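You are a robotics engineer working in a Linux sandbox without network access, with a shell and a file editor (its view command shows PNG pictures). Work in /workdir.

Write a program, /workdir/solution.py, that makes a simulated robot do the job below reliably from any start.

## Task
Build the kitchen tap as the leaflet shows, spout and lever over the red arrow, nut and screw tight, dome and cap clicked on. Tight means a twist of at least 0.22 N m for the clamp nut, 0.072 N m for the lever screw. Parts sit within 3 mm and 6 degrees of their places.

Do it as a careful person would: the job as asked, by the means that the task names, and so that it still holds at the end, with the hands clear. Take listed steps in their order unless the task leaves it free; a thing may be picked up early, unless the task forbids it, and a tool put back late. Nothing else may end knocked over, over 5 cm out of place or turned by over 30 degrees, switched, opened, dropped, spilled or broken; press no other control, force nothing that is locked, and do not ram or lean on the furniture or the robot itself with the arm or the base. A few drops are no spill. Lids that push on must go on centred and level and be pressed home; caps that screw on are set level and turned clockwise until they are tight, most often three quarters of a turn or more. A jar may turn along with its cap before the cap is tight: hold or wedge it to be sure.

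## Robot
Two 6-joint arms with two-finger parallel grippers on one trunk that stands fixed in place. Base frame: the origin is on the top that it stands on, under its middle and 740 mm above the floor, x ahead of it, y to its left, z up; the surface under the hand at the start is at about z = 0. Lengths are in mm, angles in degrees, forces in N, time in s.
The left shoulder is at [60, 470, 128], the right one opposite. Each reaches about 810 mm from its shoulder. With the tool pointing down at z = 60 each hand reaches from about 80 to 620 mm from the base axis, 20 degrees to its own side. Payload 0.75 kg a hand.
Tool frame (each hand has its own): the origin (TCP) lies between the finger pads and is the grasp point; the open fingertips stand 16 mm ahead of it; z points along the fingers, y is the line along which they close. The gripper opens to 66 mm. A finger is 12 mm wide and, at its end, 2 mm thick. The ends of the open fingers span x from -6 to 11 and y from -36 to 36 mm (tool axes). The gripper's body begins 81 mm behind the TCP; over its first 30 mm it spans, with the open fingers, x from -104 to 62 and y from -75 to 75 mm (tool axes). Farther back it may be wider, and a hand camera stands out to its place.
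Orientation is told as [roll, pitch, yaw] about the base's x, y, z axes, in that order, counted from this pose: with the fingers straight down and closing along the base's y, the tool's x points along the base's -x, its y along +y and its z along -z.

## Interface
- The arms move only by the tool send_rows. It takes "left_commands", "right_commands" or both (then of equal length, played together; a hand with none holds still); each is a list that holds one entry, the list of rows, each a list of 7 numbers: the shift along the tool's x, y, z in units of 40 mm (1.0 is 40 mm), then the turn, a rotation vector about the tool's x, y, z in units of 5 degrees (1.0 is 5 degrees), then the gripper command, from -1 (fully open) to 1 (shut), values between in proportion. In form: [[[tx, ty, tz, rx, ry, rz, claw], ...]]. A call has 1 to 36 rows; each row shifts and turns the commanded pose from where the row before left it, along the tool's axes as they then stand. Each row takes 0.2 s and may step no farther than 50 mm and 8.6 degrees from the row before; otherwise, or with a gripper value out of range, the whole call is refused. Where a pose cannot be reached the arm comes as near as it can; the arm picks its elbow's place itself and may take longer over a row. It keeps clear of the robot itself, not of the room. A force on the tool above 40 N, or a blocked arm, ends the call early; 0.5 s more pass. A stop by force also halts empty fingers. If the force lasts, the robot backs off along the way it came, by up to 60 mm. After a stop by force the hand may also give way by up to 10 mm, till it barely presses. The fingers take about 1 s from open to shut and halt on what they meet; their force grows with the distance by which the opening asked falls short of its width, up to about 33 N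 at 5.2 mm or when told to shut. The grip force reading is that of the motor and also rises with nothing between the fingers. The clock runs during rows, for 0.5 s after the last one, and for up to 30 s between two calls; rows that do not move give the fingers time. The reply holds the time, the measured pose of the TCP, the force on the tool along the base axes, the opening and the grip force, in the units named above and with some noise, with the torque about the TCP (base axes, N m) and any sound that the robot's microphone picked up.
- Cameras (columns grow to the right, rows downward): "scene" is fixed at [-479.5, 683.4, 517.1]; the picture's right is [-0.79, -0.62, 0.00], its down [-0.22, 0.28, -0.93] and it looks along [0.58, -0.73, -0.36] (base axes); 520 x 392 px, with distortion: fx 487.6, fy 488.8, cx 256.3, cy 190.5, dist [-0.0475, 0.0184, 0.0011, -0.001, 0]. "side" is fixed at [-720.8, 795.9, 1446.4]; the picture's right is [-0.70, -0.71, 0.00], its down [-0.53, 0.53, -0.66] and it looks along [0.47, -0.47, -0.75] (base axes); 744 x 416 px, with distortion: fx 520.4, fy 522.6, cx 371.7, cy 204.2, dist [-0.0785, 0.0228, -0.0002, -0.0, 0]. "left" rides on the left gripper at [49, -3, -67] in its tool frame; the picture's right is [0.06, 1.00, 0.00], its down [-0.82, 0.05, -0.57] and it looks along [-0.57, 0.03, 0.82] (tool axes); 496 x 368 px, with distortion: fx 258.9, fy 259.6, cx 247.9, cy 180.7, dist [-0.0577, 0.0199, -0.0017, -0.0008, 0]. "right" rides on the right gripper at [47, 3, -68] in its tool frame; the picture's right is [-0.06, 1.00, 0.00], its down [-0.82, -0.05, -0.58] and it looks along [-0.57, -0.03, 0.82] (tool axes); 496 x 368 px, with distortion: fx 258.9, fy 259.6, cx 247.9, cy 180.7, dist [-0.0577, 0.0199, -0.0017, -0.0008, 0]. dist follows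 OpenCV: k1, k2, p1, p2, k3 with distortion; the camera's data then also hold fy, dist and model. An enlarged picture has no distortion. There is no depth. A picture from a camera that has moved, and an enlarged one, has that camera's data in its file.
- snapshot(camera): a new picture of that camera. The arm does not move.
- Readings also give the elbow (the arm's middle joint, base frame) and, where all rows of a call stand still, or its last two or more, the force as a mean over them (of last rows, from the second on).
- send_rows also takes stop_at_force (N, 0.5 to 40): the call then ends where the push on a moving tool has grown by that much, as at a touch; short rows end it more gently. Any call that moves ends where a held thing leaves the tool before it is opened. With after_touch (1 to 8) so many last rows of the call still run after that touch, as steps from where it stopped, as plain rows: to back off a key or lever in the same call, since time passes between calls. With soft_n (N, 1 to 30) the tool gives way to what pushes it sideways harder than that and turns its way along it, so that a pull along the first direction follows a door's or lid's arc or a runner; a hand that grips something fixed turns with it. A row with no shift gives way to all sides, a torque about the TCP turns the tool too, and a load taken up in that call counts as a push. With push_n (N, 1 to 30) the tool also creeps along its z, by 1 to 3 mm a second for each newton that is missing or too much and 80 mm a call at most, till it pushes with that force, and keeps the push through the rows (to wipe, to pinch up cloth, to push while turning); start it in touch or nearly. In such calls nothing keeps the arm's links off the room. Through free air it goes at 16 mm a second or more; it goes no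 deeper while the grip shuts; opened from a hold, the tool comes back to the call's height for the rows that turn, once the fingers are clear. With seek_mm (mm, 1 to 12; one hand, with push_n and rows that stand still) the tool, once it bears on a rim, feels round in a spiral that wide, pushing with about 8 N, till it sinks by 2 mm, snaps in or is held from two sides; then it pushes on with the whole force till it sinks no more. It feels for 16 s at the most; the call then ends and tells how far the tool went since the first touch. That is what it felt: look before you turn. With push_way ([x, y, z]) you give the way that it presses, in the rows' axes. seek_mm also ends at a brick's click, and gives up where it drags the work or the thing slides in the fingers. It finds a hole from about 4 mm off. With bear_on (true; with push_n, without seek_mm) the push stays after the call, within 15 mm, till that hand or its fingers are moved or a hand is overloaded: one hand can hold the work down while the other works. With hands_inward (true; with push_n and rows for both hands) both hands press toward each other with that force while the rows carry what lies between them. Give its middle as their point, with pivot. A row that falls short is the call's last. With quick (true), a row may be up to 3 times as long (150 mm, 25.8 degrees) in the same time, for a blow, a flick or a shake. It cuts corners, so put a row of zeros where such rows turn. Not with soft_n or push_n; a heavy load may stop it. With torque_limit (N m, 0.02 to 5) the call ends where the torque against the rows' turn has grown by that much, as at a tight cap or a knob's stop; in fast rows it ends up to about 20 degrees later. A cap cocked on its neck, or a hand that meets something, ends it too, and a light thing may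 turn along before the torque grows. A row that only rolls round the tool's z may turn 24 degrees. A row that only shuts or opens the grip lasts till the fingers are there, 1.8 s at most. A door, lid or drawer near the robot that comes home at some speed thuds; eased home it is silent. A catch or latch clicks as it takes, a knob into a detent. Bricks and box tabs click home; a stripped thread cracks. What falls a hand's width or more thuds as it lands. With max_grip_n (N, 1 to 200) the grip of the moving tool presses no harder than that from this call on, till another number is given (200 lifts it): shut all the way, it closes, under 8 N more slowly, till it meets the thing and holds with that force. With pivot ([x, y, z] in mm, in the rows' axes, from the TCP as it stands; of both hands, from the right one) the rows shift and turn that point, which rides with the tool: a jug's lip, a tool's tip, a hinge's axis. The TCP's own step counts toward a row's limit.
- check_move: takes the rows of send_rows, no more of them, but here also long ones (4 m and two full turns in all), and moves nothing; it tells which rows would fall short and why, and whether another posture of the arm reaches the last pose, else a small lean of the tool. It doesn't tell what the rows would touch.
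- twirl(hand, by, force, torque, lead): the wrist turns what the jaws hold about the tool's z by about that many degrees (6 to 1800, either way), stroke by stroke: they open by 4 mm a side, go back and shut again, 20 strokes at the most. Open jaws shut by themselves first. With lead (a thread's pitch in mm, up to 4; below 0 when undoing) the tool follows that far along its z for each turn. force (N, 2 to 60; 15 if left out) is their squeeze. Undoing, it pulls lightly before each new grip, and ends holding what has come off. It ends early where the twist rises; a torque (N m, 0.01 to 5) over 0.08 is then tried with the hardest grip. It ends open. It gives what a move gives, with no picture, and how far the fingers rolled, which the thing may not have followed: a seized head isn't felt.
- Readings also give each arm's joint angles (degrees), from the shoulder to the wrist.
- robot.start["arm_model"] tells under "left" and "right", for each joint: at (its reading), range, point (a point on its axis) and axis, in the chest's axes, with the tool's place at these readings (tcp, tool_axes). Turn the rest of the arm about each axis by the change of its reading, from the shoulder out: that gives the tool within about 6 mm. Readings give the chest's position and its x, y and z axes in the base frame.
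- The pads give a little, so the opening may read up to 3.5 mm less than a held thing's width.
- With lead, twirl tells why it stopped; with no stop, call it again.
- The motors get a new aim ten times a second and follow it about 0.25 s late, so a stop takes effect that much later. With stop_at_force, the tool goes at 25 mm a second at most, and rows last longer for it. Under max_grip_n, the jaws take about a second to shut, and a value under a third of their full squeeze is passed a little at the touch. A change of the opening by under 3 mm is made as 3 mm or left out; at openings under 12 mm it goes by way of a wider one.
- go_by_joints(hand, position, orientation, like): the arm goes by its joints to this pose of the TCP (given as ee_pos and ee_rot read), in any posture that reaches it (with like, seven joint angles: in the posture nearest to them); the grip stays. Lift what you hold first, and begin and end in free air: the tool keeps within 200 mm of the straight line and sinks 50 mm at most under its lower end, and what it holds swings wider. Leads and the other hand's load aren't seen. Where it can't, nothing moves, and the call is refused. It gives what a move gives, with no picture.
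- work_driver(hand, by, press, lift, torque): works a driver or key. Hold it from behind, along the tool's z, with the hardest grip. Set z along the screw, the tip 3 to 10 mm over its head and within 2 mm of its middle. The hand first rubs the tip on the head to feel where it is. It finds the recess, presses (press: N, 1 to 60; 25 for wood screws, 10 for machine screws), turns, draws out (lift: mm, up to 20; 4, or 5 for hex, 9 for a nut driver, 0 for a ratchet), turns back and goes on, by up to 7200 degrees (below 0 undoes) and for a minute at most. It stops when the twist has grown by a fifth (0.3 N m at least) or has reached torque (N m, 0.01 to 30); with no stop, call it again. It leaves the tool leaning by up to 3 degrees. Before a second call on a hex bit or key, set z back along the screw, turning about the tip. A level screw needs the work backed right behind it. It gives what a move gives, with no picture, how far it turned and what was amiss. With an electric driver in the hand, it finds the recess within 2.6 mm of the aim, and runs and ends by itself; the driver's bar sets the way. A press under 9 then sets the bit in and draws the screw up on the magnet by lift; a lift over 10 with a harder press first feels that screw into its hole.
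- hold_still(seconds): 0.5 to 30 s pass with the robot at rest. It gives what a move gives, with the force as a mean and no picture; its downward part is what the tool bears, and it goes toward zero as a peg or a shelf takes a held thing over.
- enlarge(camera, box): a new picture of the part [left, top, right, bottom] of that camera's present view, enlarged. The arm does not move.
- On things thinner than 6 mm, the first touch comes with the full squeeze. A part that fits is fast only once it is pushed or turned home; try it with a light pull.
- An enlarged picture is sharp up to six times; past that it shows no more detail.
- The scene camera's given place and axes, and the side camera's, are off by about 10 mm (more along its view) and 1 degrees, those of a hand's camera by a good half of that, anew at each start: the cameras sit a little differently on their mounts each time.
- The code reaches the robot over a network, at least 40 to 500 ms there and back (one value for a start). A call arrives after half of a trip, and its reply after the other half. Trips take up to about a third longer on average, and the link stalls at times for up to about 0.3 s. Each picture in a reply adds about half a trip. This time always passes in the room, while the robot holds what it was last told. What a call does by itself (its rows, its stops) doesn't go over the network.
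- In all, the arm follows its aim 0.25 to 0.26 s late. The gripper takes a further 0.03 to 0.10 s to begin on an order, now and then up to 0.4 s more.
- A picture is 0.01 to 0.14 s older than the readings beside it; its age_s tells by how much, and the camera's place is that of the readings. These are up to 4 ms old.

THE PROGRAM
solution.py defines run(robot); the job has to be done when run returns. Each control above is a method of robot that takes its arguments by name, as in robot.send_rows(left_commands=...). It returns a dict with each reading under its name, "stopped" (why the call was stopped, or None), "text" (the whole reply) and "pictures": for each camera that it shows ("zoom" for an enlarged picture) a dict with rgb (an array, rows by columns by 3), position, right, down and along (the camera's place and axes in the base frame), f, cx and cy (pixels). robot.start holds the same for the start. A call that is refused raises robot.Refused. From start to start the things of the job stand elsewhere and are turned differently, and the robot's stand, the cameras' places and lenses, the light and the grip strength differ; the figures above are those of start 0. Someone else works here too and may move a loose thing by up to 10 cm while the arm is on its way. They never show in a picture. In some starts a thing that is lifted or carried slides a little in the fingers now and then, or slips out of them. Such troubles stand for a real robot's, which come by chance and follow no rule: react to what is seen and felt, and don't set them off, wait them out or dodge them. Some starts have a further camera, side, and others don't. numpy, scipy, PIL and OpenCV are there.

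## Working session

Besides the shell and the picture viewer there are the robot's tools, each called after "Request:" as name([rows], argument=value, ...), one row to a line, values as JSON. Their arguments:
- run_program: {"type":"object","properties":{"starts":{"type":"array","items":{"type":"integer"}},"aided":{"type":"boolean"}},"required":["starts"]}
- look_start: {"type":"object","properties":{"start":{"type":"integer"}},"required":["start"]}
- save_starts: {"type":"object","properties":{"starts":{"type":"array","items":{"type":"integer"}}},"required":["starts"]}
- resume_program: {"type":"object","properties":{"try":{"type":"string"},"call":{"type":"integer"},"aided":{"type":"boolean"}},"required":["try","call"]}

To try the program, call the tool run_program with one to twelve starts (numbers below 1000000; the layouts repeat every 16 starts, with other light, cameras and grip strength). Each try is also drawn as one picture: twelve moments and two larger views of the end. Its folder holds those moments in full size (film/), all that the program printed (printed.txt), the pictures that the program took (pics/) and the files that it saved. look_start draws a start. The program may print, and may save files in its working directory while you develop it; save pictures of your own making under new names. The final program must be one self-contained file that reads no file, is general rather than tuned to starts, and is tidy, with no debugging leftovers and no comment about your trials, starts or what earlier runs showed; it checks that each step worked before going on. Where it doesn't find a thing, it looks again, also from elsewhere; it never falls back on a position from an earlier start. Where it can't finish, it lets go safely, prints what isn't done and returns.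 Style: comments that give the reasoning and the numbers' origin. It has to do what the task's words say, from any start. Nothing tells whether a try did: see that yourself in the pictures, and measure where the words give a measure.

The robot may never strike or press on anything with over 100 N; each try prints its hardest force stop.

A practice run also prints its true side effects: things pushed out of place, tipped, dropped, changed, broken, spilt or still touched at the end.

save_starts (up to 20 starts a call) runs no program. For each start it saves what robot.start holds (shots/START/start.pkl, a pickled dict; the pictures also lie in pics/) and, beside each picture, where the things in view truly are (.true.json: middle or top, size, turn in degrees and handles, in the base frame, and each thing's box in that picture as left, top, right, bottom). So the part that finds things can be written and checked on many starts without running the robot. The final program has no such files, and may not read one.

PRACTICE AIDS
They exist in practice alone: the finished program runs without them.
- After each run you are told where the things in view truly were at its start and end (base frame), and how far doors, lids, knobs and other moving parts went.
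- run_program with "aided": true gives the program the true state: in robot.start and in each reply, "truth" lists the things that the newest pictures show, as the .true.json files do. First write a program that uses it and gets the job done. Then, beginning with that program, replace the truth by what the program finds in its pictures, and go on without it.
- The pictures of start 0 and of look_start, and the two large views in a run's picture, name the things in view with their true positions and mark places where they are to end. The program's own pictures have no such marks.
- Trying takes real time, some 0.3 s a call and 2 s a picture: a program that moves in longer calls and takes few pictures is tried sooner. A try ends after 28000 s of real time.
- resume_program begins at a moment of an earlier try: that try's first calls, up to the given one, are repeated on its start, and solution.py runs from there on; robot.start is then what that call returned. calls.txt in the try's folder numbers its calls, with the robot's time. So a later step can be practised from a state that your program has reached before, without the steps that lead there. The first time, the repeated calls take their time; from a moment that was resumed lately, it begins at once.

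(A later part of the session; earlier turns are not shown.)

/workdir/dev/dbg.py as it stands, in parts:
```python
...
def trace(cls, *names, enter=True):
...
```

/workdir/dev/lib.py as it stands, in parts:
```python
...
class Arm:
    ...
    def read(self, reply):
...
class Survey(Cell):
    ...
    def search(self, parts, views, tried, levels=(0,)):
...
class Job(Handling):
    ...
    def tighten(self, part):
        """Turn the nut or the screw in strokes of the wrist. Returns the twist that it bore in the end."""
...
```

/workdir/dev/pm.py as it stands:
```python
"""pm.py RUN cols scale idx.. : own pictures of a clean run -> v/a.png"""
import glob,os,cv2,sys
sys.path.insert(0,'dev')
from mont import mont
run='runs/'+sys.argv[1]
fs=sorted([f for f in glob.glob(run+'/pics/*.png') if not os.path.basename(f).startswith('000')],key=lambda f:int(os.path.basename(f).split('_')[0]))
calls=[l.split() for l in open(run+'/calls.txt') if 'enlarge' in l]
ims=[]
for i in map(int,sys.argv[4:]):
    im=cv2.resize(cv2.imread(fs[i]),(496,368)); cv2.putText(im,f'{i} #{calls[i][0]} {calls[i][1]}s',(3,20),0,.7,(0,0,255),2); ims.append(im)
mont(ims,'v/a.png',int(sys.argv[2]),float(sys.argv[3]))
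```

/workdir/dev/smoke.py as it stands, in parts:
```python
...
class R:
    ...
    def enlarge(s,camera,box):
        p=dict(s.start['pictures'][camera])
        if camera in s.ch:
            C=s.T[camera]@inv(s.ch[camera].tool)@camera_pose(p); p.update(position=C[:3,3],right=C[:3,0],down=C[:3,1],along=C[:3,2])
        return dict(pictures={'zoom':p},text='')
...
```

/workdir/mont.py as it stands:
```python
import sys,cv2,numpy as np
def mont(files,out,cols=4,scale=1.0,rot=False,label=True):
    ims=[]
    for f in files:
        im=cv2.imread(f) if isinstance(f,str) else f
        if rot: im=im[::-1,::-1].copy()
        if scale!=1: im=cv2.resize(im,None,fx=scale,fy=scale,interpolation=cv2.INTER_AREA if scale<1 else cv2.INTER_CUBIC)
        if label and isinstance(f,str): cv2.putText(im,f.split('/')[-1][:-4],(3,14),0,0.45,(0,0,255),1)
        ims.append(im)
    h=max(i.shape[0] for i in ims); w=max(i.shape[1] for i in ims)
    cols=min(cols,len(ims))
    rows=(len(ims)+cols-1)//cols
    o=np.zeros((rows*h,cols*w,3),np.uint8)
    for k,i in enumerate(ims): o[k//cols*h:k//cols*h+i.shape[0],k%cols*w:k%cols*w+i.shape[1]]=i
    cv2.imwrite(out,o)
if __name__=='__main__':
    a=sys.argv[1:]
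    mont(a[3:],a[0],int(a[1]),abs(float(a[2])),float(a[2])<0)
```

```bash
cd /workdir && grep enlarge runs/069_start255/calls.txt | awk '{print NR-1, $0}' | awk '$2>=315 && $2<=347'; i=$(grep enlarge runs/069_start255/calls.txt | awk '$1==319{print NR-1}'); python3 dev/pm.py 069_start255 3 0.9 $i $((i+1)) $((i+2)) $((i+3)) $((i+4)) $((i+5))
```

```text
131 315 449.9 s enlarge
132 317 454.0 s enlarge
133 319 457.4 s enlarge
134 328 468.6 s enlarge
135 330 477.2 s enlarge
136 337 488.8 s enlarge
137 339 490.4 s enlarge
138 341 494.7 s enlarge
139 346 502.5 s enlarge
140 347 502.8 s enlarge
```

View /workdir/v/a.png

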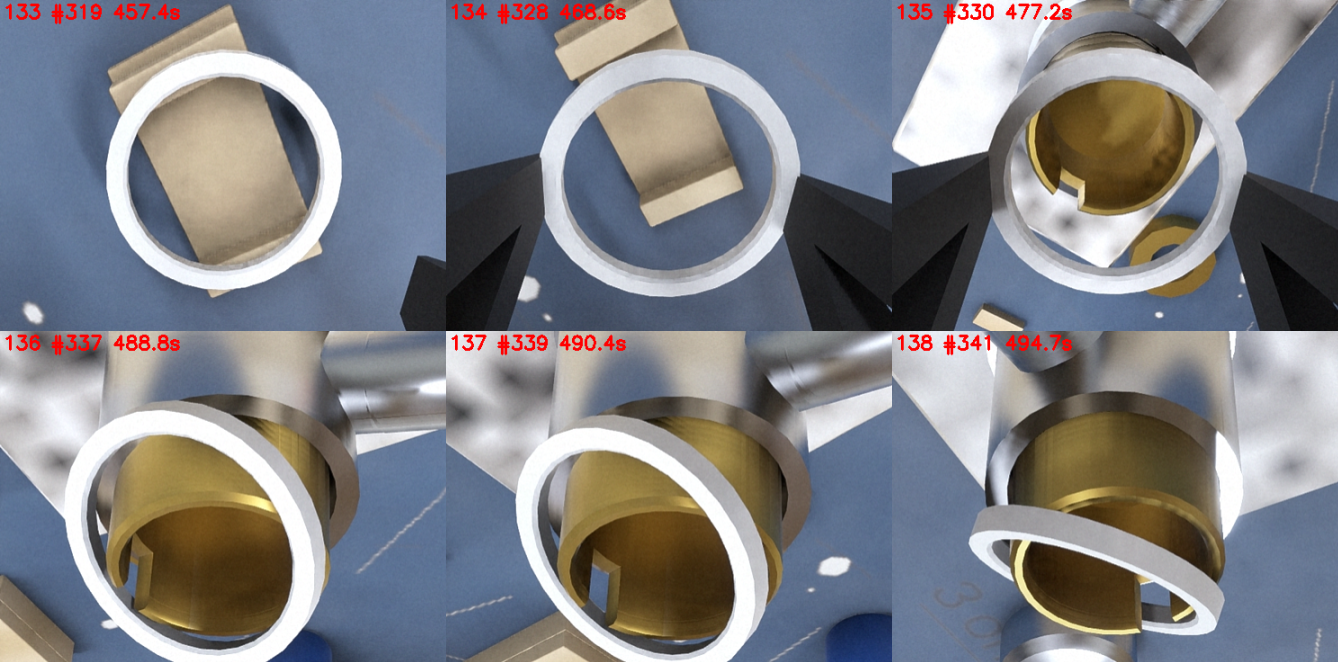

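```bash
cd /workdir && cat > solution.py <<'EOF'
def run(robot):
    print(robot.start["stopped"]); print(robot.start["text"][:900])
    raise SystemError("probe only")
EOF
```

```text
(no output)
```

Request:
resume_program(try="069_start255", call=332)

```text
start 255: the program crashed; ended at 480 s after 0 calls; force stops 0; side effects: none; picture: runs/070_start255/film.png
truly, at the start (base frame, mm): base ring middle [379.0, 204.0, 5.0], turned 154.0 degrees; tap spout middle [63.0, 210.0, 28.0], turned -124.0 degrees; slip ring middle [215.0, 270.0, 15.0], turned -90.0 degrees; tap cartridge middle [476.0, -57.0, 33.0], turned 79.0 degrees; tap lever middle [452.0, -377.0, 7.0], turned 178.0 degrees; clamp nut middle [377.0, -58.0, 7.0], turned -143.0 degrees; dome cover middle [184.0, -150.0, 12.0], turned -42.0 degrees; lever screw middle [345.0, -210.0, 3.0], turned -63.0 degrees; lever cap middle [218.0, -428.0, 5.0], turned -45.0 degrees; cross screwdriver middle [409.0, -235.0, 106.0], turned 92.0 degrees; leaflet middle [611.0, 25.0, 133.0], turned -90.0 degrees
truly, at the end (base frame, mm): base ring middle [280.0, 11.0, 55.0], turned -165.0 degrees; tap spout middle [280.0, 94.0, 101.0], turned -90.0 degrees; slip ring middle [274.0, 7.0, 121.0], turned 141.0 degrees; tap cartridge middle [476.0, -57.0, 33.0], turned 79.0 degrees; tap lever middle [452.0, -377.0, 7.0], turned 178.0 degrees; clamp nut middle [377.0, -58.0, 7.0], turned -143.0 degrees; dome cover middle [184.0, -150.0, 12.0], turned -42.0 degrees; lever screw middle [345.0, -210.0, 3.0], turned -63.0 degrees; lever cap middle [218.0, -428.0, 5.0], turned -45.0 degrees; cross screwdriver middle [409.0, -235.0, 106.0], turned 92.0 degrees; leaflet middle [611.0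, 25.0, 133.0], turned -90.0 degrees
None
clock: 480.0
left_ee_pos: [279.4, 2.9, 162.4]
left_ee_rot: [0.7, -1.3, -58.6]
left_force: [2.0, -5.9, 2.0]
left_moment: [0.09, 0.01, 0.01]
left_width: 0.0
left_grasp_force: 25.4
left_joint angles: [65.2, 32.7, 0.0, 54.6, -0.8, 91.5, 6.5]
left_elbow: [148.9, 277.1, 347.9]
right_ee_pos: [312.5, -434.9, 318.2]
right_ee_rot: [0.0, -7.1, 7.9]
right_force: [-0.3, -1.1, -0.4]
right_moment: [0.03, 0.02, 0.01]
right_width: 66.1
right_grasp_force: 0.0
right_joint angles: [7.9, -21.9, 0.0, 94.8, 0.0, 100.0, -0.1]
right_elbow: [4.0, -477.9, 429.0]
left joints allow a turn about the tool's z of: [180.0, -160.0]
chest position: [-0.0, -0.1, 128.0]
chest axes: [[1.0, 0.0, 0.0], [0.0, 1.0, 0.0], [0.0, 0.0, 1.0]]
Traceback (most recent call last):
  File "solution.py", line 3, in run
    raise SystemError("probe only")
SystemError: probe only
```

```bash
cd /workdir && cp dev/clean_v5.py.txt solution.py; cat dev/dbg.py dev/aid.py dev/tr.py dev/x5.py; cat dev/x8.py
```

```text
# ======== development only ========
import pickle, os, time, traceback
np.set_printoptions(precision=2, suppress=True, linewidth=220)
class D:
    f = None; clock = 0; n = 0; truth = {}; depth = 0; L = []; views = []; calls = 0; cell = None; text = ''; snaps = {}
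def log(*a):
    if D.f is None: D.f = open('trace.txt', 'w')
    print(f'{D.clock:6.1f}', ' ' * D.depth, *a, file=D.f, flush=True)
def r1(v): return np.round(np.asarray(v, float), 1)
def ps(T): return f'{r1(T[:3, 3])} h{heading(T):.1f} l{lean(T):.1f}'
class Log:
    def __init__(s, robot):
        s.r = robot; s.start = robot.start; s.Refused = robot.Refused; s.add('start', {}, robot.start)
    def add(s, name, kw, r):
        q = {k: v for k, v in r.items() if k not in ('pictures', 'text')}
        q['pictures'] = {c: {k: v for k, v in p.items() if k != 'rgb'} for c, p in r.get('pictures', {}).items()}
        D.L.append((name, kw, q)); D.clock = r.get('clock', D.clock); D.calls += 1
        for t in r.get('truth', []): D.truth[t['name']] = t
        if name not in ('start', 'enlarge', 'snapshot'):
            ex = [l for l in r['text'].split('\n') if not l.startswith(('left_', 'right_', 'chest', 'clock', 'stops so')) and 'joints allow' not in l]
            if ex: log('>>', name, ' | '.join(ex)[:420])
    def __getattr__(s, name):
        def f(**kw):
            c = D.cell
            if c: D.snaps[D.calls] = dict({a.side: (a.aim.copy(), a.opening, a.part and a.part.name, a.held) for a in c.arms}, places={p.name: T for p, T in c.places.items()}, done=[p.name for p in c.done])
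            r = getattr(s.r, name)(**kw); s.add(name, kw, r); return r
        return f
def short(a):
    if isinstance(a, Arm): return a.side
    if isinstance(a, Part): return a.name
    if isinstance(a, Fit): return f'Fit({ps(a.pose)} s{a.share:.2f} n{a.count})'
    if isinstance(a, np.ndarray): return ps(a) if a.shape == (4, 4) else str(r1(a)) if a.size < 8 else '..'
    if isinstance(a, (float, np.floating)): return f'{a:.2f}'
    if isinstance(a, (int, bool, str, np.bool_, np.integer, type(None))): return str(a)
    if isinstance(a, tuple) and len(a) < 4: return '(' + ','.join(short(x) for x in a) + ')'
    return '.'
def trace(cls, *names, enter=True):
    for name in names:
        def make(fn, name):
            def g(self, *a, **k):
                head = f'{name}({",".join(short(x) for x in a)})'
                if enter: log(head, f'#{D.calls}'); D.depth += 1
                try: r = fn(self, *a, **k)
                except Trouble as e: log('!!', name, e); raise
                finally: D.depth -= enter
                if not enter: log(head, '->', short(r))
                elif r is not None: log(name, '->', short(r))
                return r
            return g
        if hasattr(cls, name): setattr(cls, name, make(getattr(cls, name), name))
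def draw(view, outline, T, camera=None, hidden=None, text='', im=None):
    o = Overlay(view, view.camera if camera is None else camera, outline, view.fingers() if hidden is None else hidden)
    im = view.rgb[:, :, ::-1].copy() if im is None else im
    _, at, _, _ = o.lay(T); _, found, _, cl = o.match(T, 2)
    for a, f, c in zip(at, found, cl): cv2.circle(im, tuple(np.round(a * 8).astype(int)), 7, (0, 255, 0) if c > 0 and np.linalg.norm(a - f) < 1.5 else (255, 0, 255), -1, cv2.LINE_AA, 3)
    cv2.putText(im, text, (3, 360), 0, .45, (0, 0, 255))
    return im
_picture = Arm.picture
def picture(self, *a):
    v = _picture(self, *a); v.index = len(D.views)
    D.views.append(dict(side=self.side, q=v.q, width=v.width, f=v.f, centre=v.centre, clock=D.clock, truth=dict(D.truth), part=self.part and self.part.name, held=self.held))
    return v
Arm.picture = picture
_fit_part = fit_part
def fit_part(view, part, *a, **k):
    fit = _fit_part(view, part, *a, **k)
    log(f'fit v{view.index}', part.name, short(fit)); D.views[view.index].setdefault('fits', []).append((part.name, fit.pose, fit.share, fit.count))
    return fit
_nudge = Arm.nudge
def nudge(self, move, twist=(0, 0, 0), point=TIP, *a, **k):
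    before = apply(self.tool, point); r = _nudge(self, move, twist, point, *a, **k)
    log('.', r1(move), r1(twist), 'got', r1(apply(self.tool, point) - before), 'at', r1(apply(self.tool, point)), 'F', np.round(self.force), 'M', np.round(self.moment, 2), 'w', self.width)
    return r
Arm.nudge = nudge
_settle = Arm.settle
def settle(self, T, point=TIP, *a, **k):
    n = D.calls; r = _settle(self, T, point, *a, **k); m = self.miss(T, point)
    log('settle', r, D.calls - n, r1(m[0]), r1(m[1])); return r
Arm.settle = settle
trace(Calibration, 'add_stand', 'add_fingers', enter=False)
def save():
    c = D.cell
    pickle.dump(D.L, open('log.pkl', 'wb'))
    pickle.dump(dict(snaps=D.snaps, overviews=[v.index for v in c.overviews], details=[v.index for v in c.details], views=D.views, errors={a.side: a.errors for a in c.arms}, stand=c.calibration and c.stand, clutter=c.clutter,
                     places={p.name: T for p, T in c.places.items()}), open('state.pkl', 'wb'))
_init = Cell.__init__
def init(self, robot): D.cell = self; _init(self, robot)
Cell.__init__ = init
real_run = globals().get('run')
def run(robot):
    t = time.process_time()
    try: main(Log(robot))
    except Exception: log(traceback.format_exc()); print("CRASH", traceback.format_exc()[-100:])
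    finally: log('cpu', round(time.process_time() - t)); save()
NAMES = {'base ring': (BASE_RING, (0, 0, 5)), 'tap spout': (SPOUT, (83, 0, 42.5)), 'slip ring': (SLIP_RING, (0, 0, 2.7)), 'tap cartridge': (CARTRIDGE, (-1.5, 0, 33)),
         'clamp nut': (NUT, (0, 0, 7)), 'dome cover': (DOME, (0, 0, 12.3)), 'tap lever': (LEVER, (33, 0, 9)), 'lever screw': (SCREW, (0, 0, -5)), 'lever cap': (CAP, (0, 0, 5.2))}
def true_pose(t): return shift(t['centre']) @ turn(Z * (t['yaw'] + 180)) @ turn(Y * t['tilt']) @ shift(-np.array(NAMES[t['name']][1], float))
def refresh(c):
    c.robot.snapshot(camera='scene'); D.views.append(dict(side='scene', clock=D.clock))
    for n, (p, _) in NAMES.items():
        if p not in c.fitted and n in D.truth: c.places[p] = true_pose(D.truth[n])
def tr(part):
    t = [D.truth.get(n) for n, (p, _) in NAMES.items() if p is part][0]
    return t and (t['centre'], wrap(t['yaw'] + 180), t['tilt'], t['foot_top_z'])
def aided_survey(c):
    for n, (p, _) in NAMES.items():
        if n in D.truth: c.places[p] = true_pose(D.truth[n])
    d = np.array(D.truth['cross screwdriver']['centre']) * [1, 1, 0]; t = D.truth['leaflet']; s = c.stand[:3, 3]
    leaf = grid(np.arange(-210, 211, 8), 0, np.arange(0, 266, 8)); leaf[:, 1] = -97 + leaf[:, 2] * 0.5
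    c.clutter = np.vstack([apply(shift(np.array(t['centre']) * [1, 1, 0]) @ turn(Z * t['yaw']), leaf), Prism(20, 0, 212, '').skin() + d, Prism(box(-22, 22, 45), 0, 70, '').skin() + d,
        Prism(box(-22, 22, 45), 0, 25, '').skin() + d + [0, 45, 0], Prism(box(-20, 20, 20), 0, 52, '').skin() + s + [65, 350, 0], Prism(box(-14, 14, 28), 0, 10, '').skin() + s + [-60, 260, 0]])
def peek(c, point=None, r=70):
    """the fixed scene camera, enlarged on the tap"""
    p = c.robot.start['pictures']['scene']; d = (apply(c.stand, Z * 130) if point is None else point) - p['position']; z = d @ p['along']
    u = np.array([p['cx'] + p['f'] * (d @ p['right']) / z, p['cy'] + p['f'] * (d @ p['down']) / z]); h = max(r * p['f'] / z, 33) * np.array([1.33, 1]); S = np.array(p['rgb'].shape[1::-1])
    u = np.clip(u, h, S - h); c.robot.enlarge(camera='scene', box=[int(v) for v in (*(u - h), *(u + h))]); D.views.append(dict(side='scene', clock=D.clock)); log('peek', len(D.views) - 1)
def quick_scan():
    def scan(self, arm, spots):
        for spot in spots:
            self.travel(arm, next(self.clear_viewpoints(arm, np.r_[spot, 0], (365, 400), (24, 16)))); self.overviews.append(arm.picture((0, 0), (1, 1)))
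    Cell.scan = scan
trace(Job, 'take', 'bring', 'set_down', 'let_go', 'put_on', 'tighten', 'straddle', 'pull_tight', 'recover', 'locate', 'tamp', 'align')
trace(Arm, 'press')
_poise = Arm.poise
def poise(self, T, point):
    n = D.calls; _poise(self, T, point); m = self.miss(T, point); log('poise', r1(apply(T, point)[2]), 'n', D.calls - n, 'miss', r1(m[0]), r1(m[1]), 'F', np.round(self.force))
Arm.poise = poise
_grip = Arm.grip
def grip(self, *a, **k): _grip(self, *a, **k); log('grip', r1(a), k.get('max_grip_n', ''), 'w', self.width, 'F', np.round(self.force), 'tip', r1(apply(self.tool, TIP * Z)))
Arm.grip = grip
_sink = Arm.sink
def sink(self, T, point, step, force):
    n = D.calls; r = _sink(self, T, point, step, force); m = self.miss(T, point)
    log('sink', r1(apply(T, point)[2]), 'n', D.calls - n, 'miss', r1(m[0]), r1(m[1]), 'F', np.round(self.force)); return r
Arm.sink = sink
_roll = Arm.roll
def roll(self, a, *b, **k):
    r = _roll(self, a, *b, **k); log('roll' if abs(a) > 5 else '. [roll]', r1(a), 'q6', r1(self.q[5]), 'tw', round(self.twist, 3), 'tip', r1(apply(self.tool, TIP * Z) - D.cell.stand[:3, 3]), 'F', np.round(self.force), 'w', self.width); return r
Arm.roll = roll
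_ch = Handling.check_hold
def check_hold(self, arm):
    h = arm.held; r = _ch(self, arm); log('hold change', r1(to_six(inv(h) @ arm.held)), 'w', arm.width, 'true', tr(arm.part)); return r
Handling.check_hold = check_hold
_measure = Job.measure
def measure(self, part):
    try: r = _measure(self, part); log('RESULT', part.name, ps(r), tr(part), self.fitter.heard); return r
    except Trouble: log('RESULT', part.name, 'none', tr(part)); raise
Job.measure = measure
_install = Job.install
def install(self, part): log('=====', part.name, tr(part), f'#{D.calls}'); return _install(self, part)
Job.install = install
trace(Job, 'inspect', 'search', 'survey', 'relook', 'point', 'bearing', 'put_aside', 'clear_away', 'map_bench', 'stand_back')
D.quiet = 0
_log = log
def log(*a):
    if not (D.quiet and str(a[0]).startswith('fit v')): _log(*a)
_bo, _fl, _wh, _id = best_of, fit_lying, with_heading, identify
def fit_lying(*a):
    D.quiet += 1
    try: return _fl(*a)
    finally: D.quiet -= 1
def best_of(view, fits):
    D.quiet += 1
    try: p, f = _bo(view, fits)
    finally: D.quiet -= 1
    D.views[view.index]['fits'] = [(p.name, f.pose, f.share, f.count)]
    log(f'BEST v{view.index}', p.name, short(f), 'mark', r1(apply(f.pose, p.mark)), 'true', tr(p), [(q.name[:4], round(float(g.share), 2)) for q, g in sorted(fits, key=lambda i: -i[1].share)[:3]])
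    return p, f
def with_heading(view, part, T):
    D.quiet += 1
    try: r = _wh(view, part, T)
    finally: D.quiet -= 1
    if part.period == 360: log('heading', short(r))
    return r
_lg = Job.let_go
def let_go(c, arm, *a):
    if D.truth and arm.part in (SCREW, CAP) and arm.tool[2, 3] > 100: arm.look([apply(c.stand, Z * 168)], 22); log('pic', len(D.views) - 1, tr(arm.part))
    _lg(c, arm, *a)
Job.let_go = let_go
_st = Job.straddle
def straddle(c, part, T):
    _st(c, part, T)
    if D.truth and part is SCREW: c.fitter.look([c.home(part)[:3, 3] + Z * 5], 25); log('pic', len(D.views) - 1, tr(part))
Job.straddle = straddle
def main(robot):
    real_run(robot); log('FINAL', [tr(p) for p in (SPOUT, LEVER, SCREW, CAP)], {p.name: round(float(t), 3) for p, t in D.cell.twists.items()}, D.cell.faults)
trace(Job, 'roll_over', 'any_place')
def main(robot):
    c = Job(robot)
    c.persist(c.get_bearings, tries=2); c.persist(c.survey, tries=3)
    c.persist(c.calibrate, c.fitter, (170, 200), (-30, -12, 6, 24), 4)
    for part in (CAP, DOME, LEVER, CARTRIDGE, SPOUT):
        def drop():
            c.need(part); T, room = c.places[part], c.room(part)
            arm, grip = next(((arm, g) for arm in c.nearest(T[:3, 3]) for g in c.grips(arm, part, T, room, False)), (None, None))
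            if arm is None: raise Trouble('no grip')
            c.take(arm, part, grip); room = c.room()
            goal = next(g for s in c.free_spots(arm, room, room) for g in c.ways_to(arm, part, arm.held, shift(s + Z * 130), 10, 0, room))
            c.travel(arm, arm.solve(goal @ inv(arm.held)))
            q = arm.solve(shift(Y * 40) @ arm.tool)
            arm.part, arm.opening = None, FULL_OPENING
            arm.send([arm.hoist(q)] if q is not None else [], 28, rest=4)
            c.last_seen[part] = arm.tool[:3, 3]
            robot.snapshot(camera='scene'); D.views.append(dict(side='scene', clock=D.clock))
            log('DROP', part.name, 'from', r1(arm.tool[:3, 3]), tr(part), f'#{D.calls}')
        def again():
            for _ in range(5):
                c.need(part)
                if not part.toppled(c.places[part]): return
                c.bring(part)
            raise Trouble('still toppled')
        for _ in range(2):
            c.try_to(drop, tries=3); tilt = tr(part)[2]
            c.try_to(again, tries=4)
            robot.snapshot(camera='scene'); D.views.append(dict(side='scene', clock=D.clock))
            log('RIGHTED', part.name, tilt, tr(part), short(c.places.get(part)))
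            if tilt > 45 or D.clock > 1500: break
    log('FINAL', c.faults)
```

```bash
cd /workdir && grep enlarge runs/069_start261/calls.txt | awk '{print NR-1":"$1":"$2}' | awk -F: '$3>1000' | tr '\n' ' '
```

```text
161:961:1167.7 162:962:1167.9 163:963:1168.0 164:964:1168.2 165:965:1168.3 166:967:1173.8 167:969:1179.8 168:974:1191.0 169:976:1193.0 170:980:1204.3 171:982:1208.9 172:993:1220.8 173:995:1227.3 174:1007:1242.8 175:1017:1253.2 176:1019:1261.4 177:1024:1265.2 178:1025:1265.4 179:1046:1284.2 180:1050:1287.8 181:1051:1287.9 182:1071:1306.8 183:1076:1310.8 184:1077:1310.9 185:1471:1733.5 186:1477:1743.2 187:1478:1743.3 188:1479:1743.5 189:1480:1743.6 190:1481:1743.8 191:1483:1745.9 192:1485:1748.1 193:1494:1758.7 194:1496:1764.5 195:1513:1788.6 196:1523:1799.2 197:1525:1806.4 198:1531:1812.0 199:1549:1832.4 200:1551:1835.5 201:1553:1838.6 202:1572:1864.2 
```

```bash
cd /workdir && python3 dev/pm.py 069_start261 4 0.7 178 181 184 185 192 197 198 199; awk '$1>1077 && $1<1472' runs/069_start261/calls.txt | awk '{printf "%s:%s ", $1,$2}' | cut -c1-200; ls runs/069_start261/film
```

```text
1078:1311.8 1079:1312.6 1080:1313.4 1081:1314.2 1082:1315.0 1083:1315.8 1084:1316.7 1085:1317.5 1086:1318.5 1087:1319.3 1088:1320.1 1089:1320.9 1090:1321.7 1091:1322.5 1092:1323.3 1093:1324.1 1094:132
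00_0s.png
01_51s.png
02_91s.png
03_188s.png
04_297s.png
05_457s.png
06_639s.png
07_876s.png
08_1079s.png
09_1331s.png
10_1553s.png
11_1868s.png
```

View /workdir/v/a.png

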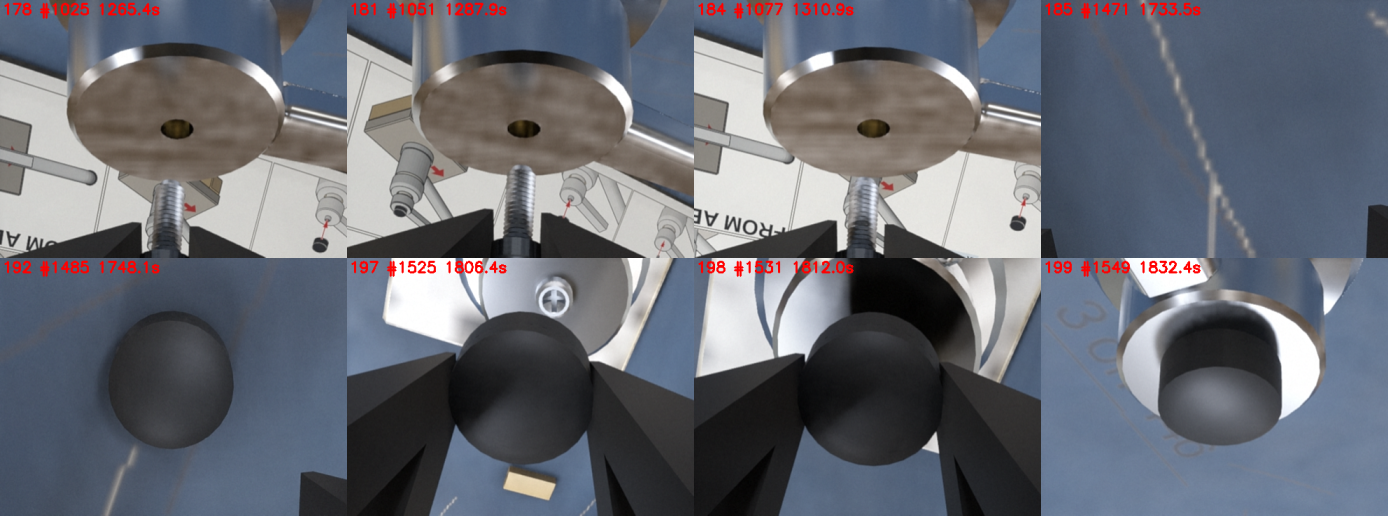

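```bash
cd /workdir && grep enlarge runs/069_start261/calls.txt | awk '{print NR-1":"$1":"$2}' | awk -F: '$3>820 && $3<1200' | tr '\n' ' '; echo; cat dev/ins.py; ls runs/069_start261
```

```text
148:668:830.3 149:674:835.7 150:685:845.1 151:688:848.3 152:705:866.1 153:709:875.7 154:719:885.5 155:721:889.0 156:737:911.6 157:747:922.2 158:750:932.3 159:754:935.5 160:755:935.7 161:961:1167.7 162:962:1167.9 163:963:1168.0 164:964:1168.2 165:965:1168.3 166:967:1173.8 167:969:1179.8 168:974:1191.0 169:976:1193.0 
import re,glob,sys
for f in sorted(glob.glob('runs/0[345]*/trace.txt')):
    if len(sys.argv)>1 and not any(a in f for a in sys.argv[1:]): continue
    L=open(f).read().split('\n')
    for i,l in enumerate(L):
        if 'put_on(screw)' in l:
            j=i+1; out=[]
            while j<len(L) and 'tighten(screw' not in L[j] and '!! put_on' not in L[j]:
                m=re.search(r'sink ([\d.]+) n (\d+) miss \[(.*?)\].*F \[(.*?)\]',L[j])
                if m:
                    mm=[float(x) for x in m[3].split()]; F=[float(x) for x in m[4].split()]
                    out.append(f"{float(m[1])-mm[2]:.1f}(n{m[2]},F{F[2]:.0f})")
                m=re.search(r'pic \d+ \(\[(.*?)\], (.*?), (\d+), \[(.*?),',L[j])
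                if m: out.append(f"| held foot {m[4]} t{m[3]}")
                j+=1
            k=j; pics=[]
            while k<len(L) and len(pics)<3:
                m=re.search(r'pic \d+ \(\[(.*?)\], (.*?), (\d+), \[(.*?),',L[k])
                if m: pics.append(f"{m[4]} t{m[3]}")
                k+=1
            print(f[5:-10],' '.join(out),'| free',pics)
calls.txt
film
film.png
pics
printed.txt
solution.py
```

```bash
cd /workdir && python3 dev/pm.py 069_start261 4 0.7 152 156 157 158 159 160 161 166; awk '$1>=755 && $1<962{printf "%s:%.1f ", $1,$2-p} {p=$2}' runs/069_start261/calls.txt
```

```text
755:0.2 756:0.9 757:0.8 758:0.8 759:0.8 760:0.8 761:0.8 762:0.8 763:0.8 764:0.8 765:0.9 766:0.7 767:1.1 768:0.8 769:0.8 770:0.8 771:0.8 772:0.8 773:0.8 774:0.8 775:0.8 776:0.8 777:0.8 778:2.0 779:1.4 780:0.9 781:4.8 782:2.1 783:0.8 784:0.8 785:1.0 786:0.8 787:0.8 788:0.8 789:0.8 790:0.8 791:0.8 792:0.8 793:0.9 794:0.8 795:0.7 796:0.9 797:0.8 798:1.8 799:4.9 800:1.4 801:3.8 802:0.8 803:0.8 804:0.8 805:2.2 806:4.8 807:1.4 808:3.8 809:0.8 810:0.9 811:0.8 812:1.8 813:1.4 814:0.8 815:0.8 816:0.8 817:0.8 818:0.8 819:0.8 820:0.8 821:0.8 822:0.8 823:0.8 824:0.8 825:1.9 826:4.8 827:1.4 828:3.9 829:0.8 830:0.8 831:0.8 832:0.8 833:0.8 834:0.8 835:0.8 836:0.8 837:0.8 838:1.8 839:1.6 840:1.2 841:0.8 842:0.9 843:1.6 844:0.8 845:0.9 846:0.8 847:0.8 848:0.8 849:0.8 850:0.8 851:0.8 852:0.8 853:0.8 854:0.8 855:0.8 856:0.8 857:0.8 858:0.8 859:0.8 860:0.9 861:0.8 862:0.8 863:0.8 864:0.8 865:1.8 866:1.4 867:1.4 868:0.8 869:1.7 870:1.6 871:0.8 872:0.8 873:0.8 874:0.8 875:0.8 876:0.8 877:0.8 878:0.8 879:0.8 880:1.0 881:0.8 882:1.0 883:0.8 884:0.8 885:0.8 886:1.8 887:1.6 888:1.0 889:0.8 890:1.6 891:1.6 892:0.9 893:0.8 894:0.8 895:0.8 896:0.8 897:0.8 898:0.8 899:0.8 900:0.8 901:0.9 902:0.8 903:0.8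 904:0.8 905:0.8 906:0.8 907:0.8 908:0.8 909:0.8 910:0.8 911:0.8 912:0.8 913:0.8 914:0.8 915:1.8 916:1.6 917:1.2 918:0.8 919:1.1 920:1.8 921:0.9 922:0.8 923:0.8 924:0.8 925:0.8 926:0.8 927:0.8 928:0.8 929:0.8 930:0.8 931:0.9 932:0.8 933:0.8 934:0.8 935:0.8 936:0.8 937:1.8 938:1.0 939:1.4 940:2.8 941:5.5 942:2.9 943:0.8 944:0.8 945:0.8 946:0.8 947:0.8 948:0.8 949:0.8 950:0.8 951:0.8 952:0.8 953:0.8 954:0.9 955:0.7 956:0.8 957:0.9 958:2.2 959:3.6 960:2.6 961:0.1 
```

View /workdir/v/a.png

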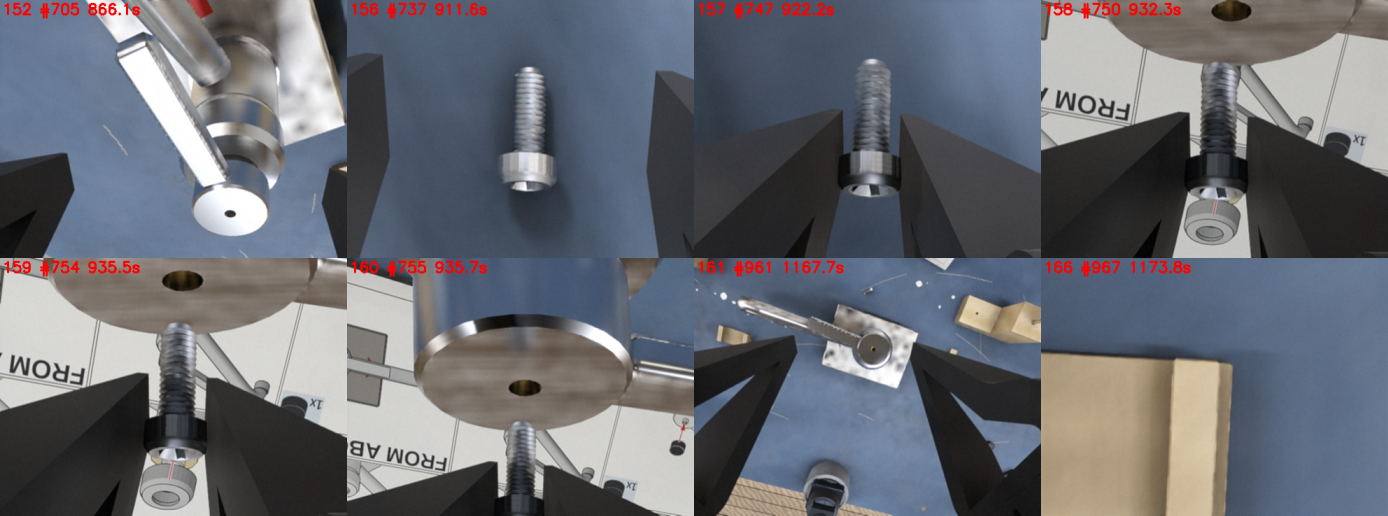

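```bash
cd /workdir && cat > dev/probe.txt <<'EOF'
def run(robot):
    s = robot.start
    print(s["clock"], s["stopped"], s["left_ee_pos"], s["left_force"], s["left_width"])
    r = robot.enlarge(camera="left", box=[180, 130, 330, 242])
    for t in r.get("truth", []):
        if t["name"] in ("lever screw", "tap lever"):
            print(t["name"], t["centre"], t["yaw"], t["tilt"], t["foot_top_z"])
    raise SystemExit("probe only")
EOF
cp dev/probe.txt solution.py
```

```text
(no output)
```

Request:
resume_program(try="069_start261", call=797, aided=true)

```text
start 261: the program crashed; ended at 977 s after 1 calls; force stops 0; side effects: none; picture: runs/071_start261/film.png
truly, at the start (base frame, mm): base ring middle [145.0, 248.0, 5.0], turned -130.0 degrees; tap spout middle [409.0, 275.0, 43.0], turned -77.0 degrees; slip ring middle [265.0, 270.0, 15.0], turned -90.0 degrees; tap cartridge middle [255.0, -250.0, 33.0], turned -59.0 degrees; tap lever middle [383.0, -240.0, 7.0], turned 83.0 degrees; clamp nut middle [446.0, -4.0, 7.0], turned 159.0 degrees; dome cover middle [195.0, -57.0, 12.0], turned 98.0 degrees; lever screw middle [237.0, -166.0, 3.0], turned 173.0 degrees; lever cap middle [204.0, -339.0, 5.0], turned -2.0 degrees; cross screwdriver middle [459.0, -234.0, 106.0], turned 92.0 degrees; leaflet middle [638.0, 114.0, 133.0], turned -97.0 degrees
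truly, at the end (base frame, mm): base ring middle [330.0, 11.0, 55.0], turned -160.0 degrees; tap spout middle [331.0, 93.0, 102.0], turned -90.0 degrees; slip ring middle [330.0, 10.0, 109.0], turned -138.0 degrees; tap cartridge middle [330.0, 9.0, 124.0], turned -94.0 degrees; tap lever middle [333.0, 43.0, 151.0], turned -94.0 degrees; clamp nut middle [330.0, 10.0, 122.0], turned -104.0 degrees; dome cover middle [330.0, 10.0, 124.0], turned 58.0 degrees; lever screw middle [330.0, 10.0, 162.0], turned -150.0 degrees; lever cap middle [204.0, -339.0, 5.0], turned -2.0 degrees; cross screwdriver middle [459.0, -234.0, 106.0], turned 92.0 degrees; leaflet middle [638.0, 114.0, 133.0], turned -97.0 degrees
977.2 None [325.9, 9.7, 185.1] [5.0, -7.4, 4.5] 24.8
tap lever [333.0, 43.0, 151.0] -94.0 4 [138.0, 164.0]
lever screw [330.0, 10.0, 162.0] -150.0 0 [153.0, 171.0]
probe only
```

Request:
resume_program(try="069_start261", call=811, aided=true)

```text
start 261: the program crashed; ended at 1006 s after 1 calls; force stops 0; side effects: none; picture: runs/072_start261/film.png
truly, at the start (base frame, mm): base ring middle [145.0, 248.0, 5.0], turned -130.0 degrees; tap spout middle [409.0, 275.0, 43.0], turned -77.0 degrees; slip ring middle [265.0, 270.0, 15.0], turned -90.0 degrees; tap cartridge middle [255.0, -250.0, 33.0], turned -59.0 degrees; tap lever middle [383.0, -240.0, 7.0], turned 83.0 degrees; clamp nut middle [446.0, -4.0, 7.0], turned 159.0 degrees; dome cover middle [195.0, -57.0, 12.0], turned 98.0 degrees; lever screw middle [237.0, -166.0, 3.0], turned 173.0 degrees; lever cap middle [204.0, -339.0, 5.0], turned -2.0 degrees; cross screwdriver middle [459.0, -234.0, 106.0], turned 92.0 degrees; leaflet middle [638.0, 114.0, 133.0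], turned -97.0 degrees
truly, at the end (base frame, mm): base ring middle [330.0, 11.0, 55.0], turned -160.0 degrees; tap spout middle [331.0, 93.0, 102.0], turned -90.0 degrees; slip ring middle [330.0, 10.0, 109.0], turned -138.0 degrees; tap cartridge middle [330.0, 9.0, 124.0], turned -94.0 degrees; tap lever middle [332.0, 43.0, 151.0], turned -94.0 degrees; dome cover middle [330.0, 10.0, 124.0], turned 58.0 degrees; lever screw middle [333.0, 10.0, 165.0], turned -47.0 degrees; lever cap middle [204.0, -339.0, 5.0], turned -2.0 degrees; cross screwdriver middle [459.0, -234.0, 106.0], turned 92.0 degrees; leaflet middle [638.0, 114.0, 133.0], turned -97.0 degrees
1006.2 None [326.6, 10.2, 184.4] [-4.4, 8.4, -4.0] 24.8
tap lever [332.0, 43.0, 151.0] -94.0 4 [138.0, 164.0]
lever screw [333.0, 10.0, 165.0] -47.0 29 [154.0, 176.0]
probe only
```

Request:
resume_program(try="069_start261", call=837, aided=true)

```text
start 261: the program crashed; ended at 1038 s after 1 calls; force stops 0; side effects: none; picture: runs/073_start261/film.png
truly, at the start (base frame, mm): base ring middle [145.0, 248.0, 5.0], turned -130.0 degrees; tap spout middle [409.0, 275.0, 43.0], turned -77.0 degrees; slip ring middle [265.0, 270.0, 15.0], turned -90.0 degrees; tap cartridge middle [255.0, -250.0, 33.0], turned -59.0 degrees; tap lever middle [383.0, -240.0, 7.0], turned 83.0 degrees; clamp nut middle [446.0, -4.0, 7.0], turned 159.0 degrees; dome cover middle [195.0, -57.0, 12.0], turned 98.0 degrees; lever screw middle [237.0, -166.0, 3.0], turned 173.0 degrees; lever cap middle [204.0, -339.0, 5.0], turned -2.0 degrees; cross screwdriver middle [459.0, -234.0, 106.0], turned 92.0 degrees; leaflet middle [638.0, 114.0, 133.0], turned -97.0 degrees
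truly, at the end (base frame, mm): base ring middle [330.0, 11.0, 55.0], turned -160.0 degrees; tap spout middle [331.0, 93.0, 102.0], turned -90.0 degrees; slip ring middle [330.0, 10.0, 109.0], turned -138.0 degrees; tap cartridge middle [330.0, 9.0, 124.0], turned -94.0 degrees; tap lever middle [332.0, 43.0, 151.0], turned -93.0 degrees; dome cover middle [330.0, 10.0, 124.0], turned 58.0 degrees; lever screw middle [335.0, 18.0, 165.0], turned 114.0 degrees; lever cap middle [204.0, -339.0, 5.0], turned -2.0 degrees; cross screwdriver middle [459.0, -234.0, 106.0], turned 92.0 degrees; leaflet middle [638.0, 114.0, 133.0], turned -97.0 degrees
1037.4 None [326.2, 9.3, 184.7] [3.2, -4.3, 4.2] 24.8
tap lever [332.0, 43.0, 151.0] -93.0 5 [137.0, 164.0]
lever screw [335.0, 18.0, 165.0] 114.0 79 [158.0, 172.0]
probe only
```

```bash
cd /workdir && cp dev/clean_v5.py.txt solution.py; ls runs/07*_start261/pics
```

```text
runs/071_start261/pics:
851_zoom.json
851_zoom.png

runs/072_start261/pics:
867_zoom.json
867_zoom.png

runs/073_start261/pics:
895_zoom.json
895_zoom.png
```

```bash
cd /workdir && cat > dev/fs.py <<'EOF'
import re,glob,sys
for f in sorted(glob.glob('runs/0[3-9]*/trace.txt')):
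    if len(sys.argv)>1 and not any(a in f for a in sys.argv[1:]): continue
    L=open(f).read().split('\n')
    for i,l in enumerate(L):
        if 'tighten(screw)' in l:
            out=[]; j=i+1
            while j<len(L) and 'tighten ->' not in L[j] and '!! tighten' not in L[j] and len(out)<4:
                m=re.search(r'pic \d+ \(\[(.*?)\], (.*?), (\d+), \[(.*?), (.*?)\]',L[j])
                if m: out.append(f"{m[4][:3]}/{m[5][:3]}t{m[3]}")
                j+=1
            r=[re.search(r'tip \[(.*?)\].* w ([\d.]+)',x) for x in L[i:j] if re.search(r' roll [\d]',x)][:2]
            print(f[5:-10],' '.join(out),[(' '.join(m[1].split()),m[2]) for m in r if m])
EOF
python3 dev/fs.py
```

```text
034_start111 153/171t0 152/170t0 152/170t0 151/169t0 [('-0.7 0.3 165.3', '7.9'), ('-0.7 0.1 165.7', '7.3')]
034_start112 153/171t0 152/170t0 151/169t0 151/169t0 [('-0.6 0.2 166.3', '7.4'), ('-1.2 0.4 164.9', '7.8')]
034_start113 153/171t0 152/170t0 151/169t0 151/169t0 [('-0.1 -0.3 166.9', '7.5'), ('-0.9 -0. 165.8', '7.5')]
034_start114 153/171t0 152/170t0 151/169t0 151/169t0 [('-1.1 0.2 166.7', '7.8'), ('-2.4 0.5 166.4', '7.6')]
034_start115 153/171t0 152/170t0 151/169t0 151/169t0 [('-1. 0.3 165.1', '8.0'), ('-1.2 0.1 164.1', '8.0')]
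034_start117 153/171t0 153/171t0 152/170t0 151/169t0 [('0.5 0.1 164.7', '7.8'), ('-0.9 0.5 166.1', '7.3')]
034_start118 153/171t0 152/170t0 151/169t0 151/169t0 [('-1.2 0.1 165.6', '8.0'), ('-0.8 -0.2 164.9', '8.0')]
034_start119 153/171t0 152/170t0 151/169t0 151/169t0 [('-2.5 0.5 167.', '8.0'), ('-1.8 0. 165.7', '7.6')]
038_start121 153/171t0 152/170t0 151/169t0 151/169t0 [('-1. -0.3 166.1', '7.6'), ('-1.4 -0.2 165.2', '7.6')]
038_start122 153/171t0 152/170t0 151/169t0 151/169t0 [('-0.1 -0.1 167.2', '7.5'), ('-1.4 0.3 165.6', '7.5')]
038_start123 154/176t25 154/176t24 153/171t0 152/170t0 [('-0.2 1.2 167.7', '7.9'), ('-0.3 0.6 167.9', '8.0')]
038_start124 153/171t0 152/170t0 151/169t0 151/169t0 [('-1.5 0.2 165.', '7.8'), ('-1.5 0.5 166.1', '7.8')]
038_start125 153/171t0 152/170t0 152/170t0 152/170t0 [('-0.4 1.7 169.8', '0.0'), ('1.7 -1.2 168.8', '7.1')]
038_start126 153/171t0 152/170t0 151/169t0 151/169t0 [('-1.3 0.2 166.5', '7.5'), ('-0.6 0.1 164.6', '8.1')]
038_start127 153/171t0 152/170t0 151/169t0 151/169t0 [('-0.2 0.3 166.6', '7.5'), ('-0.1 0.2 166.2', '7.7')]
038_start128 153/171t0 152/170t0 151/169t0 151/169t0 [('-0.9 0.4 164.7', '7.9'), ('-1.2 0.5 164.3', '8.0')]
038_start129 153/171t0 153/171t0 153/171t0 153/171t0 [('1.2 1.5 170.3', '0.0')]
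041_start130 153/171t0 152/170t0 151/169t0 151/169t0 [('-0.7 -0.5 167.9', '7.7'), ('-1. -0.3 164.6', '7.8')]
041_start131 153/171t0 152/170t0 151/169t0 151/169t0 [('-1.3 0.7 166.3', '7.7'), ('-1.6 0.6 164.8', '7.9')]
041_start132 153/171t0 152/170t0 151/169t0 151/169t0 [('-1.3 0.7 163.4', '8.0'), ('-0.4 0.5 161.5', '8.0')]
041_start134 153/171t0 152/170t0 151/169t0 151/169t0 [('-1.8 0. 166.2', '7.6'), ('-1. -0.1 165.9', '8.0')]
041_start136 155/176t27 155/176t25 155/176t24 154/176t26 [('-0.7 0.9 166.7', '7.9'), ('-1. 0.9 167.1', '7.9')]
041_start138 153/171t0 152/170t0 151/169t0 151/169t0 [('-1.2 0.4 166.1', '7.8'), ('-0.6 0.3 165.6', '7.5')]
041_start139 153/171t0 152/170t0 152/170t0 152/170t0 [('-1.6 0.2 169.7', '0.0'), ('5.5 4.2 167.9', '0.0')]
041_start143 153/171t0 152/170t0 151/169t0 151/169t0 [('-1. -0.2 162.6', '8.0'), ('-1. -0.1 164.9', '8.0')]
041_start152 153/171t0 152/170t0 151/169t0 151/169t0 [('-0.6 -0.1 165.6', '7.8'), ('-1. 0.2 167.', '7.5')]
041_start168 153/171t0 152/170t0 151/169t0 151/169t0 [('-0.6 0.1 165.8', '7.8'), ('-0.5 0.2 164.9', '8.0')]
049_start224 153/171t0 152/170t0 151/169t0 151/169t0 [('-0.8 0.1 167.', '7.4'), ('-1.1 0.2 166.1', '7.4')]
049_start225 153/171t0 152/170t0 151/169t0 151/169t0 [('-0. -0.3 162.8', '7.8'), ('-0.2 -0.1 164.2', '8.1')]
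049_start226 153/171t0 152/170t0 151/169t0 151/169t0 [('-1. 0. 165.2', '8.1'), ('-1. 0.1 163.9', '8.1')]
049_start227 153/171t0 152/170t0 151/169t0 151/169t0 [('0.4 -0.4 167.3', '7.6'), ('-0.8 -0.1 165.2', '7.8')]
049_start228 153/171t0 152/170t0 151/169t0 151/169t0 [('-0.1 0.5 164.9', '8.0'), ('-0.7 1. 163.3', '8.0')]
049_start229 153/171t0 152/170t0 151/169t0 151/169t0 [('-0.1 0.1 164.8', '7.9'), ('-0.5 0.3 163.2', '7.9')]
049_start230 153/171t0 152/170t0 151/169t0 151/169t0 [('-1.6 0.4 166.4', '7.5'), ('-1.4 0.2 165.3', '7.4')]
049_start231 153/171t0 152/170t0 151/169t0 151/169t0 [('-1.8 -0.1 166.3', '7.6'), ('-1.4 -0.2 165.7', '7.6')]
049_start232 153/171t0 152/170t0 151/169t0 151/169t0 [('-0.3 0.3 163.2', '7.8'), ('-1. 0.3 164.3', '7.8')]
049_start233 153/171t0 152/170t0 151/169t0 151/169t0 [('-0.7 -0.3 166.3', '7.3'), ('-0.8 0. 165.4', '8.1')]
```

```bash
cd /workdir && python3 - <<'EOF'
import sys,cv2,glob
sys.path.insert(0,'dev')
from mont import mont
mont([cv2.imread(f) for f in sorted(glob.glob('runs/07[123]_start261/pics/*.png'))],'v/a.png',3,0.9)
EOF
```

```text
(no output)
```

View /workdir/v/a.png

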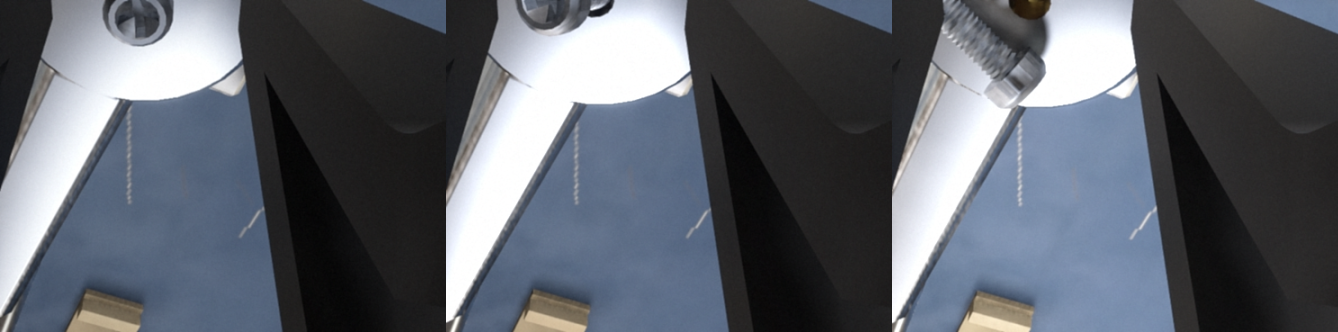

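```bash
cd /workdir && sed -i 's/\[180, 130, 330, 242\]/[150, 80, 310, 200]/; s/s\["left_force"\]/s["left_ee_rot"], s["left_force"]/' dev/probe.txt && cp dev/probe.txt solution.py
```

```text
(no output)
```

Request:
resume_program(try="069_start261", call=798, aided=true)

```text
start 261: the program crashed; ended at 979 s after 1 calls; force stops 0; side effects: tap screw is still touched; picture: runs/074_start261/film.png
truly, at the start (base frame, mm): base ring middle [145.0, 248.0, 5.0], turned -130.0 degrees; tap spout middle [409.0, 275.0, 43.0], turned -77.0 degrees; slip ring middle [265.0, 270.0, 15.0], turned -90.0 degrees; tap cartridge middle [255.0, -250.0, 33.0], turned -59.0 degrees; tap lever middle [383.0, -240.0, 7.0], turned 83.0 degrees; clamp nut middle [446.0, -4.0, 7.0], turned 159.0 degrees; dome cover middle [195.0, -57.0, 12.0], turned 98.0 degrees; lever screw middle [237.0, -166.0, 3.0], turned 173.0 degrees; lever cap middle [204.0, -339.0, 5.0], turned -2.0 degrees; cross screwdriver middle [459.0, -234.0, 106.0], turned 92.0 degrees; leaflet middle [638.0, 114.0, 133.0], turned -97.0 degrees
truly, at the end (base frame, mm): base ring middle [330.0, 11.0, 55.0], turned -160.0 degrees; tap spout middle [331.0, 93.0, 102.0], turned -90.0 degrees; slip ring middle [330.0, 10.0, 109.0], turned -138.0 degrees; tap cartridge middle [330.0, 9.0, 124.0], turned -94.0 degrees; tap lever middle [333.0, 43.0, 151.0], turned -94.0 degrees; dome cover middle [330.0, 10.0, 124.0], turned 58.0 degrees; lever screw middle [330.0, 10.0, 162.0], turned -149.0 degrees; lever cap middle [204.0, -339.0, 5.0], turned -2.0 degrees; cross screwdriver middle [459.0, -234.0, 106.0], turned 92.0 degrees; leaflet middle [638.0, 114.0, 133.0], turned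 -97.0 degrees
979.0 None [326.4, 10.1, 181.8] [2.4, 0.2, 109.4] [-2.5, 6.4, 0.7] 7.9
tap lever [333.0, 43.0, 151.0] -94.0 4 [138.0, 164.0]
lever screw [330.0, 10.0, 162.0] -149.0 0 [153.0, 171.0]
probe only
```

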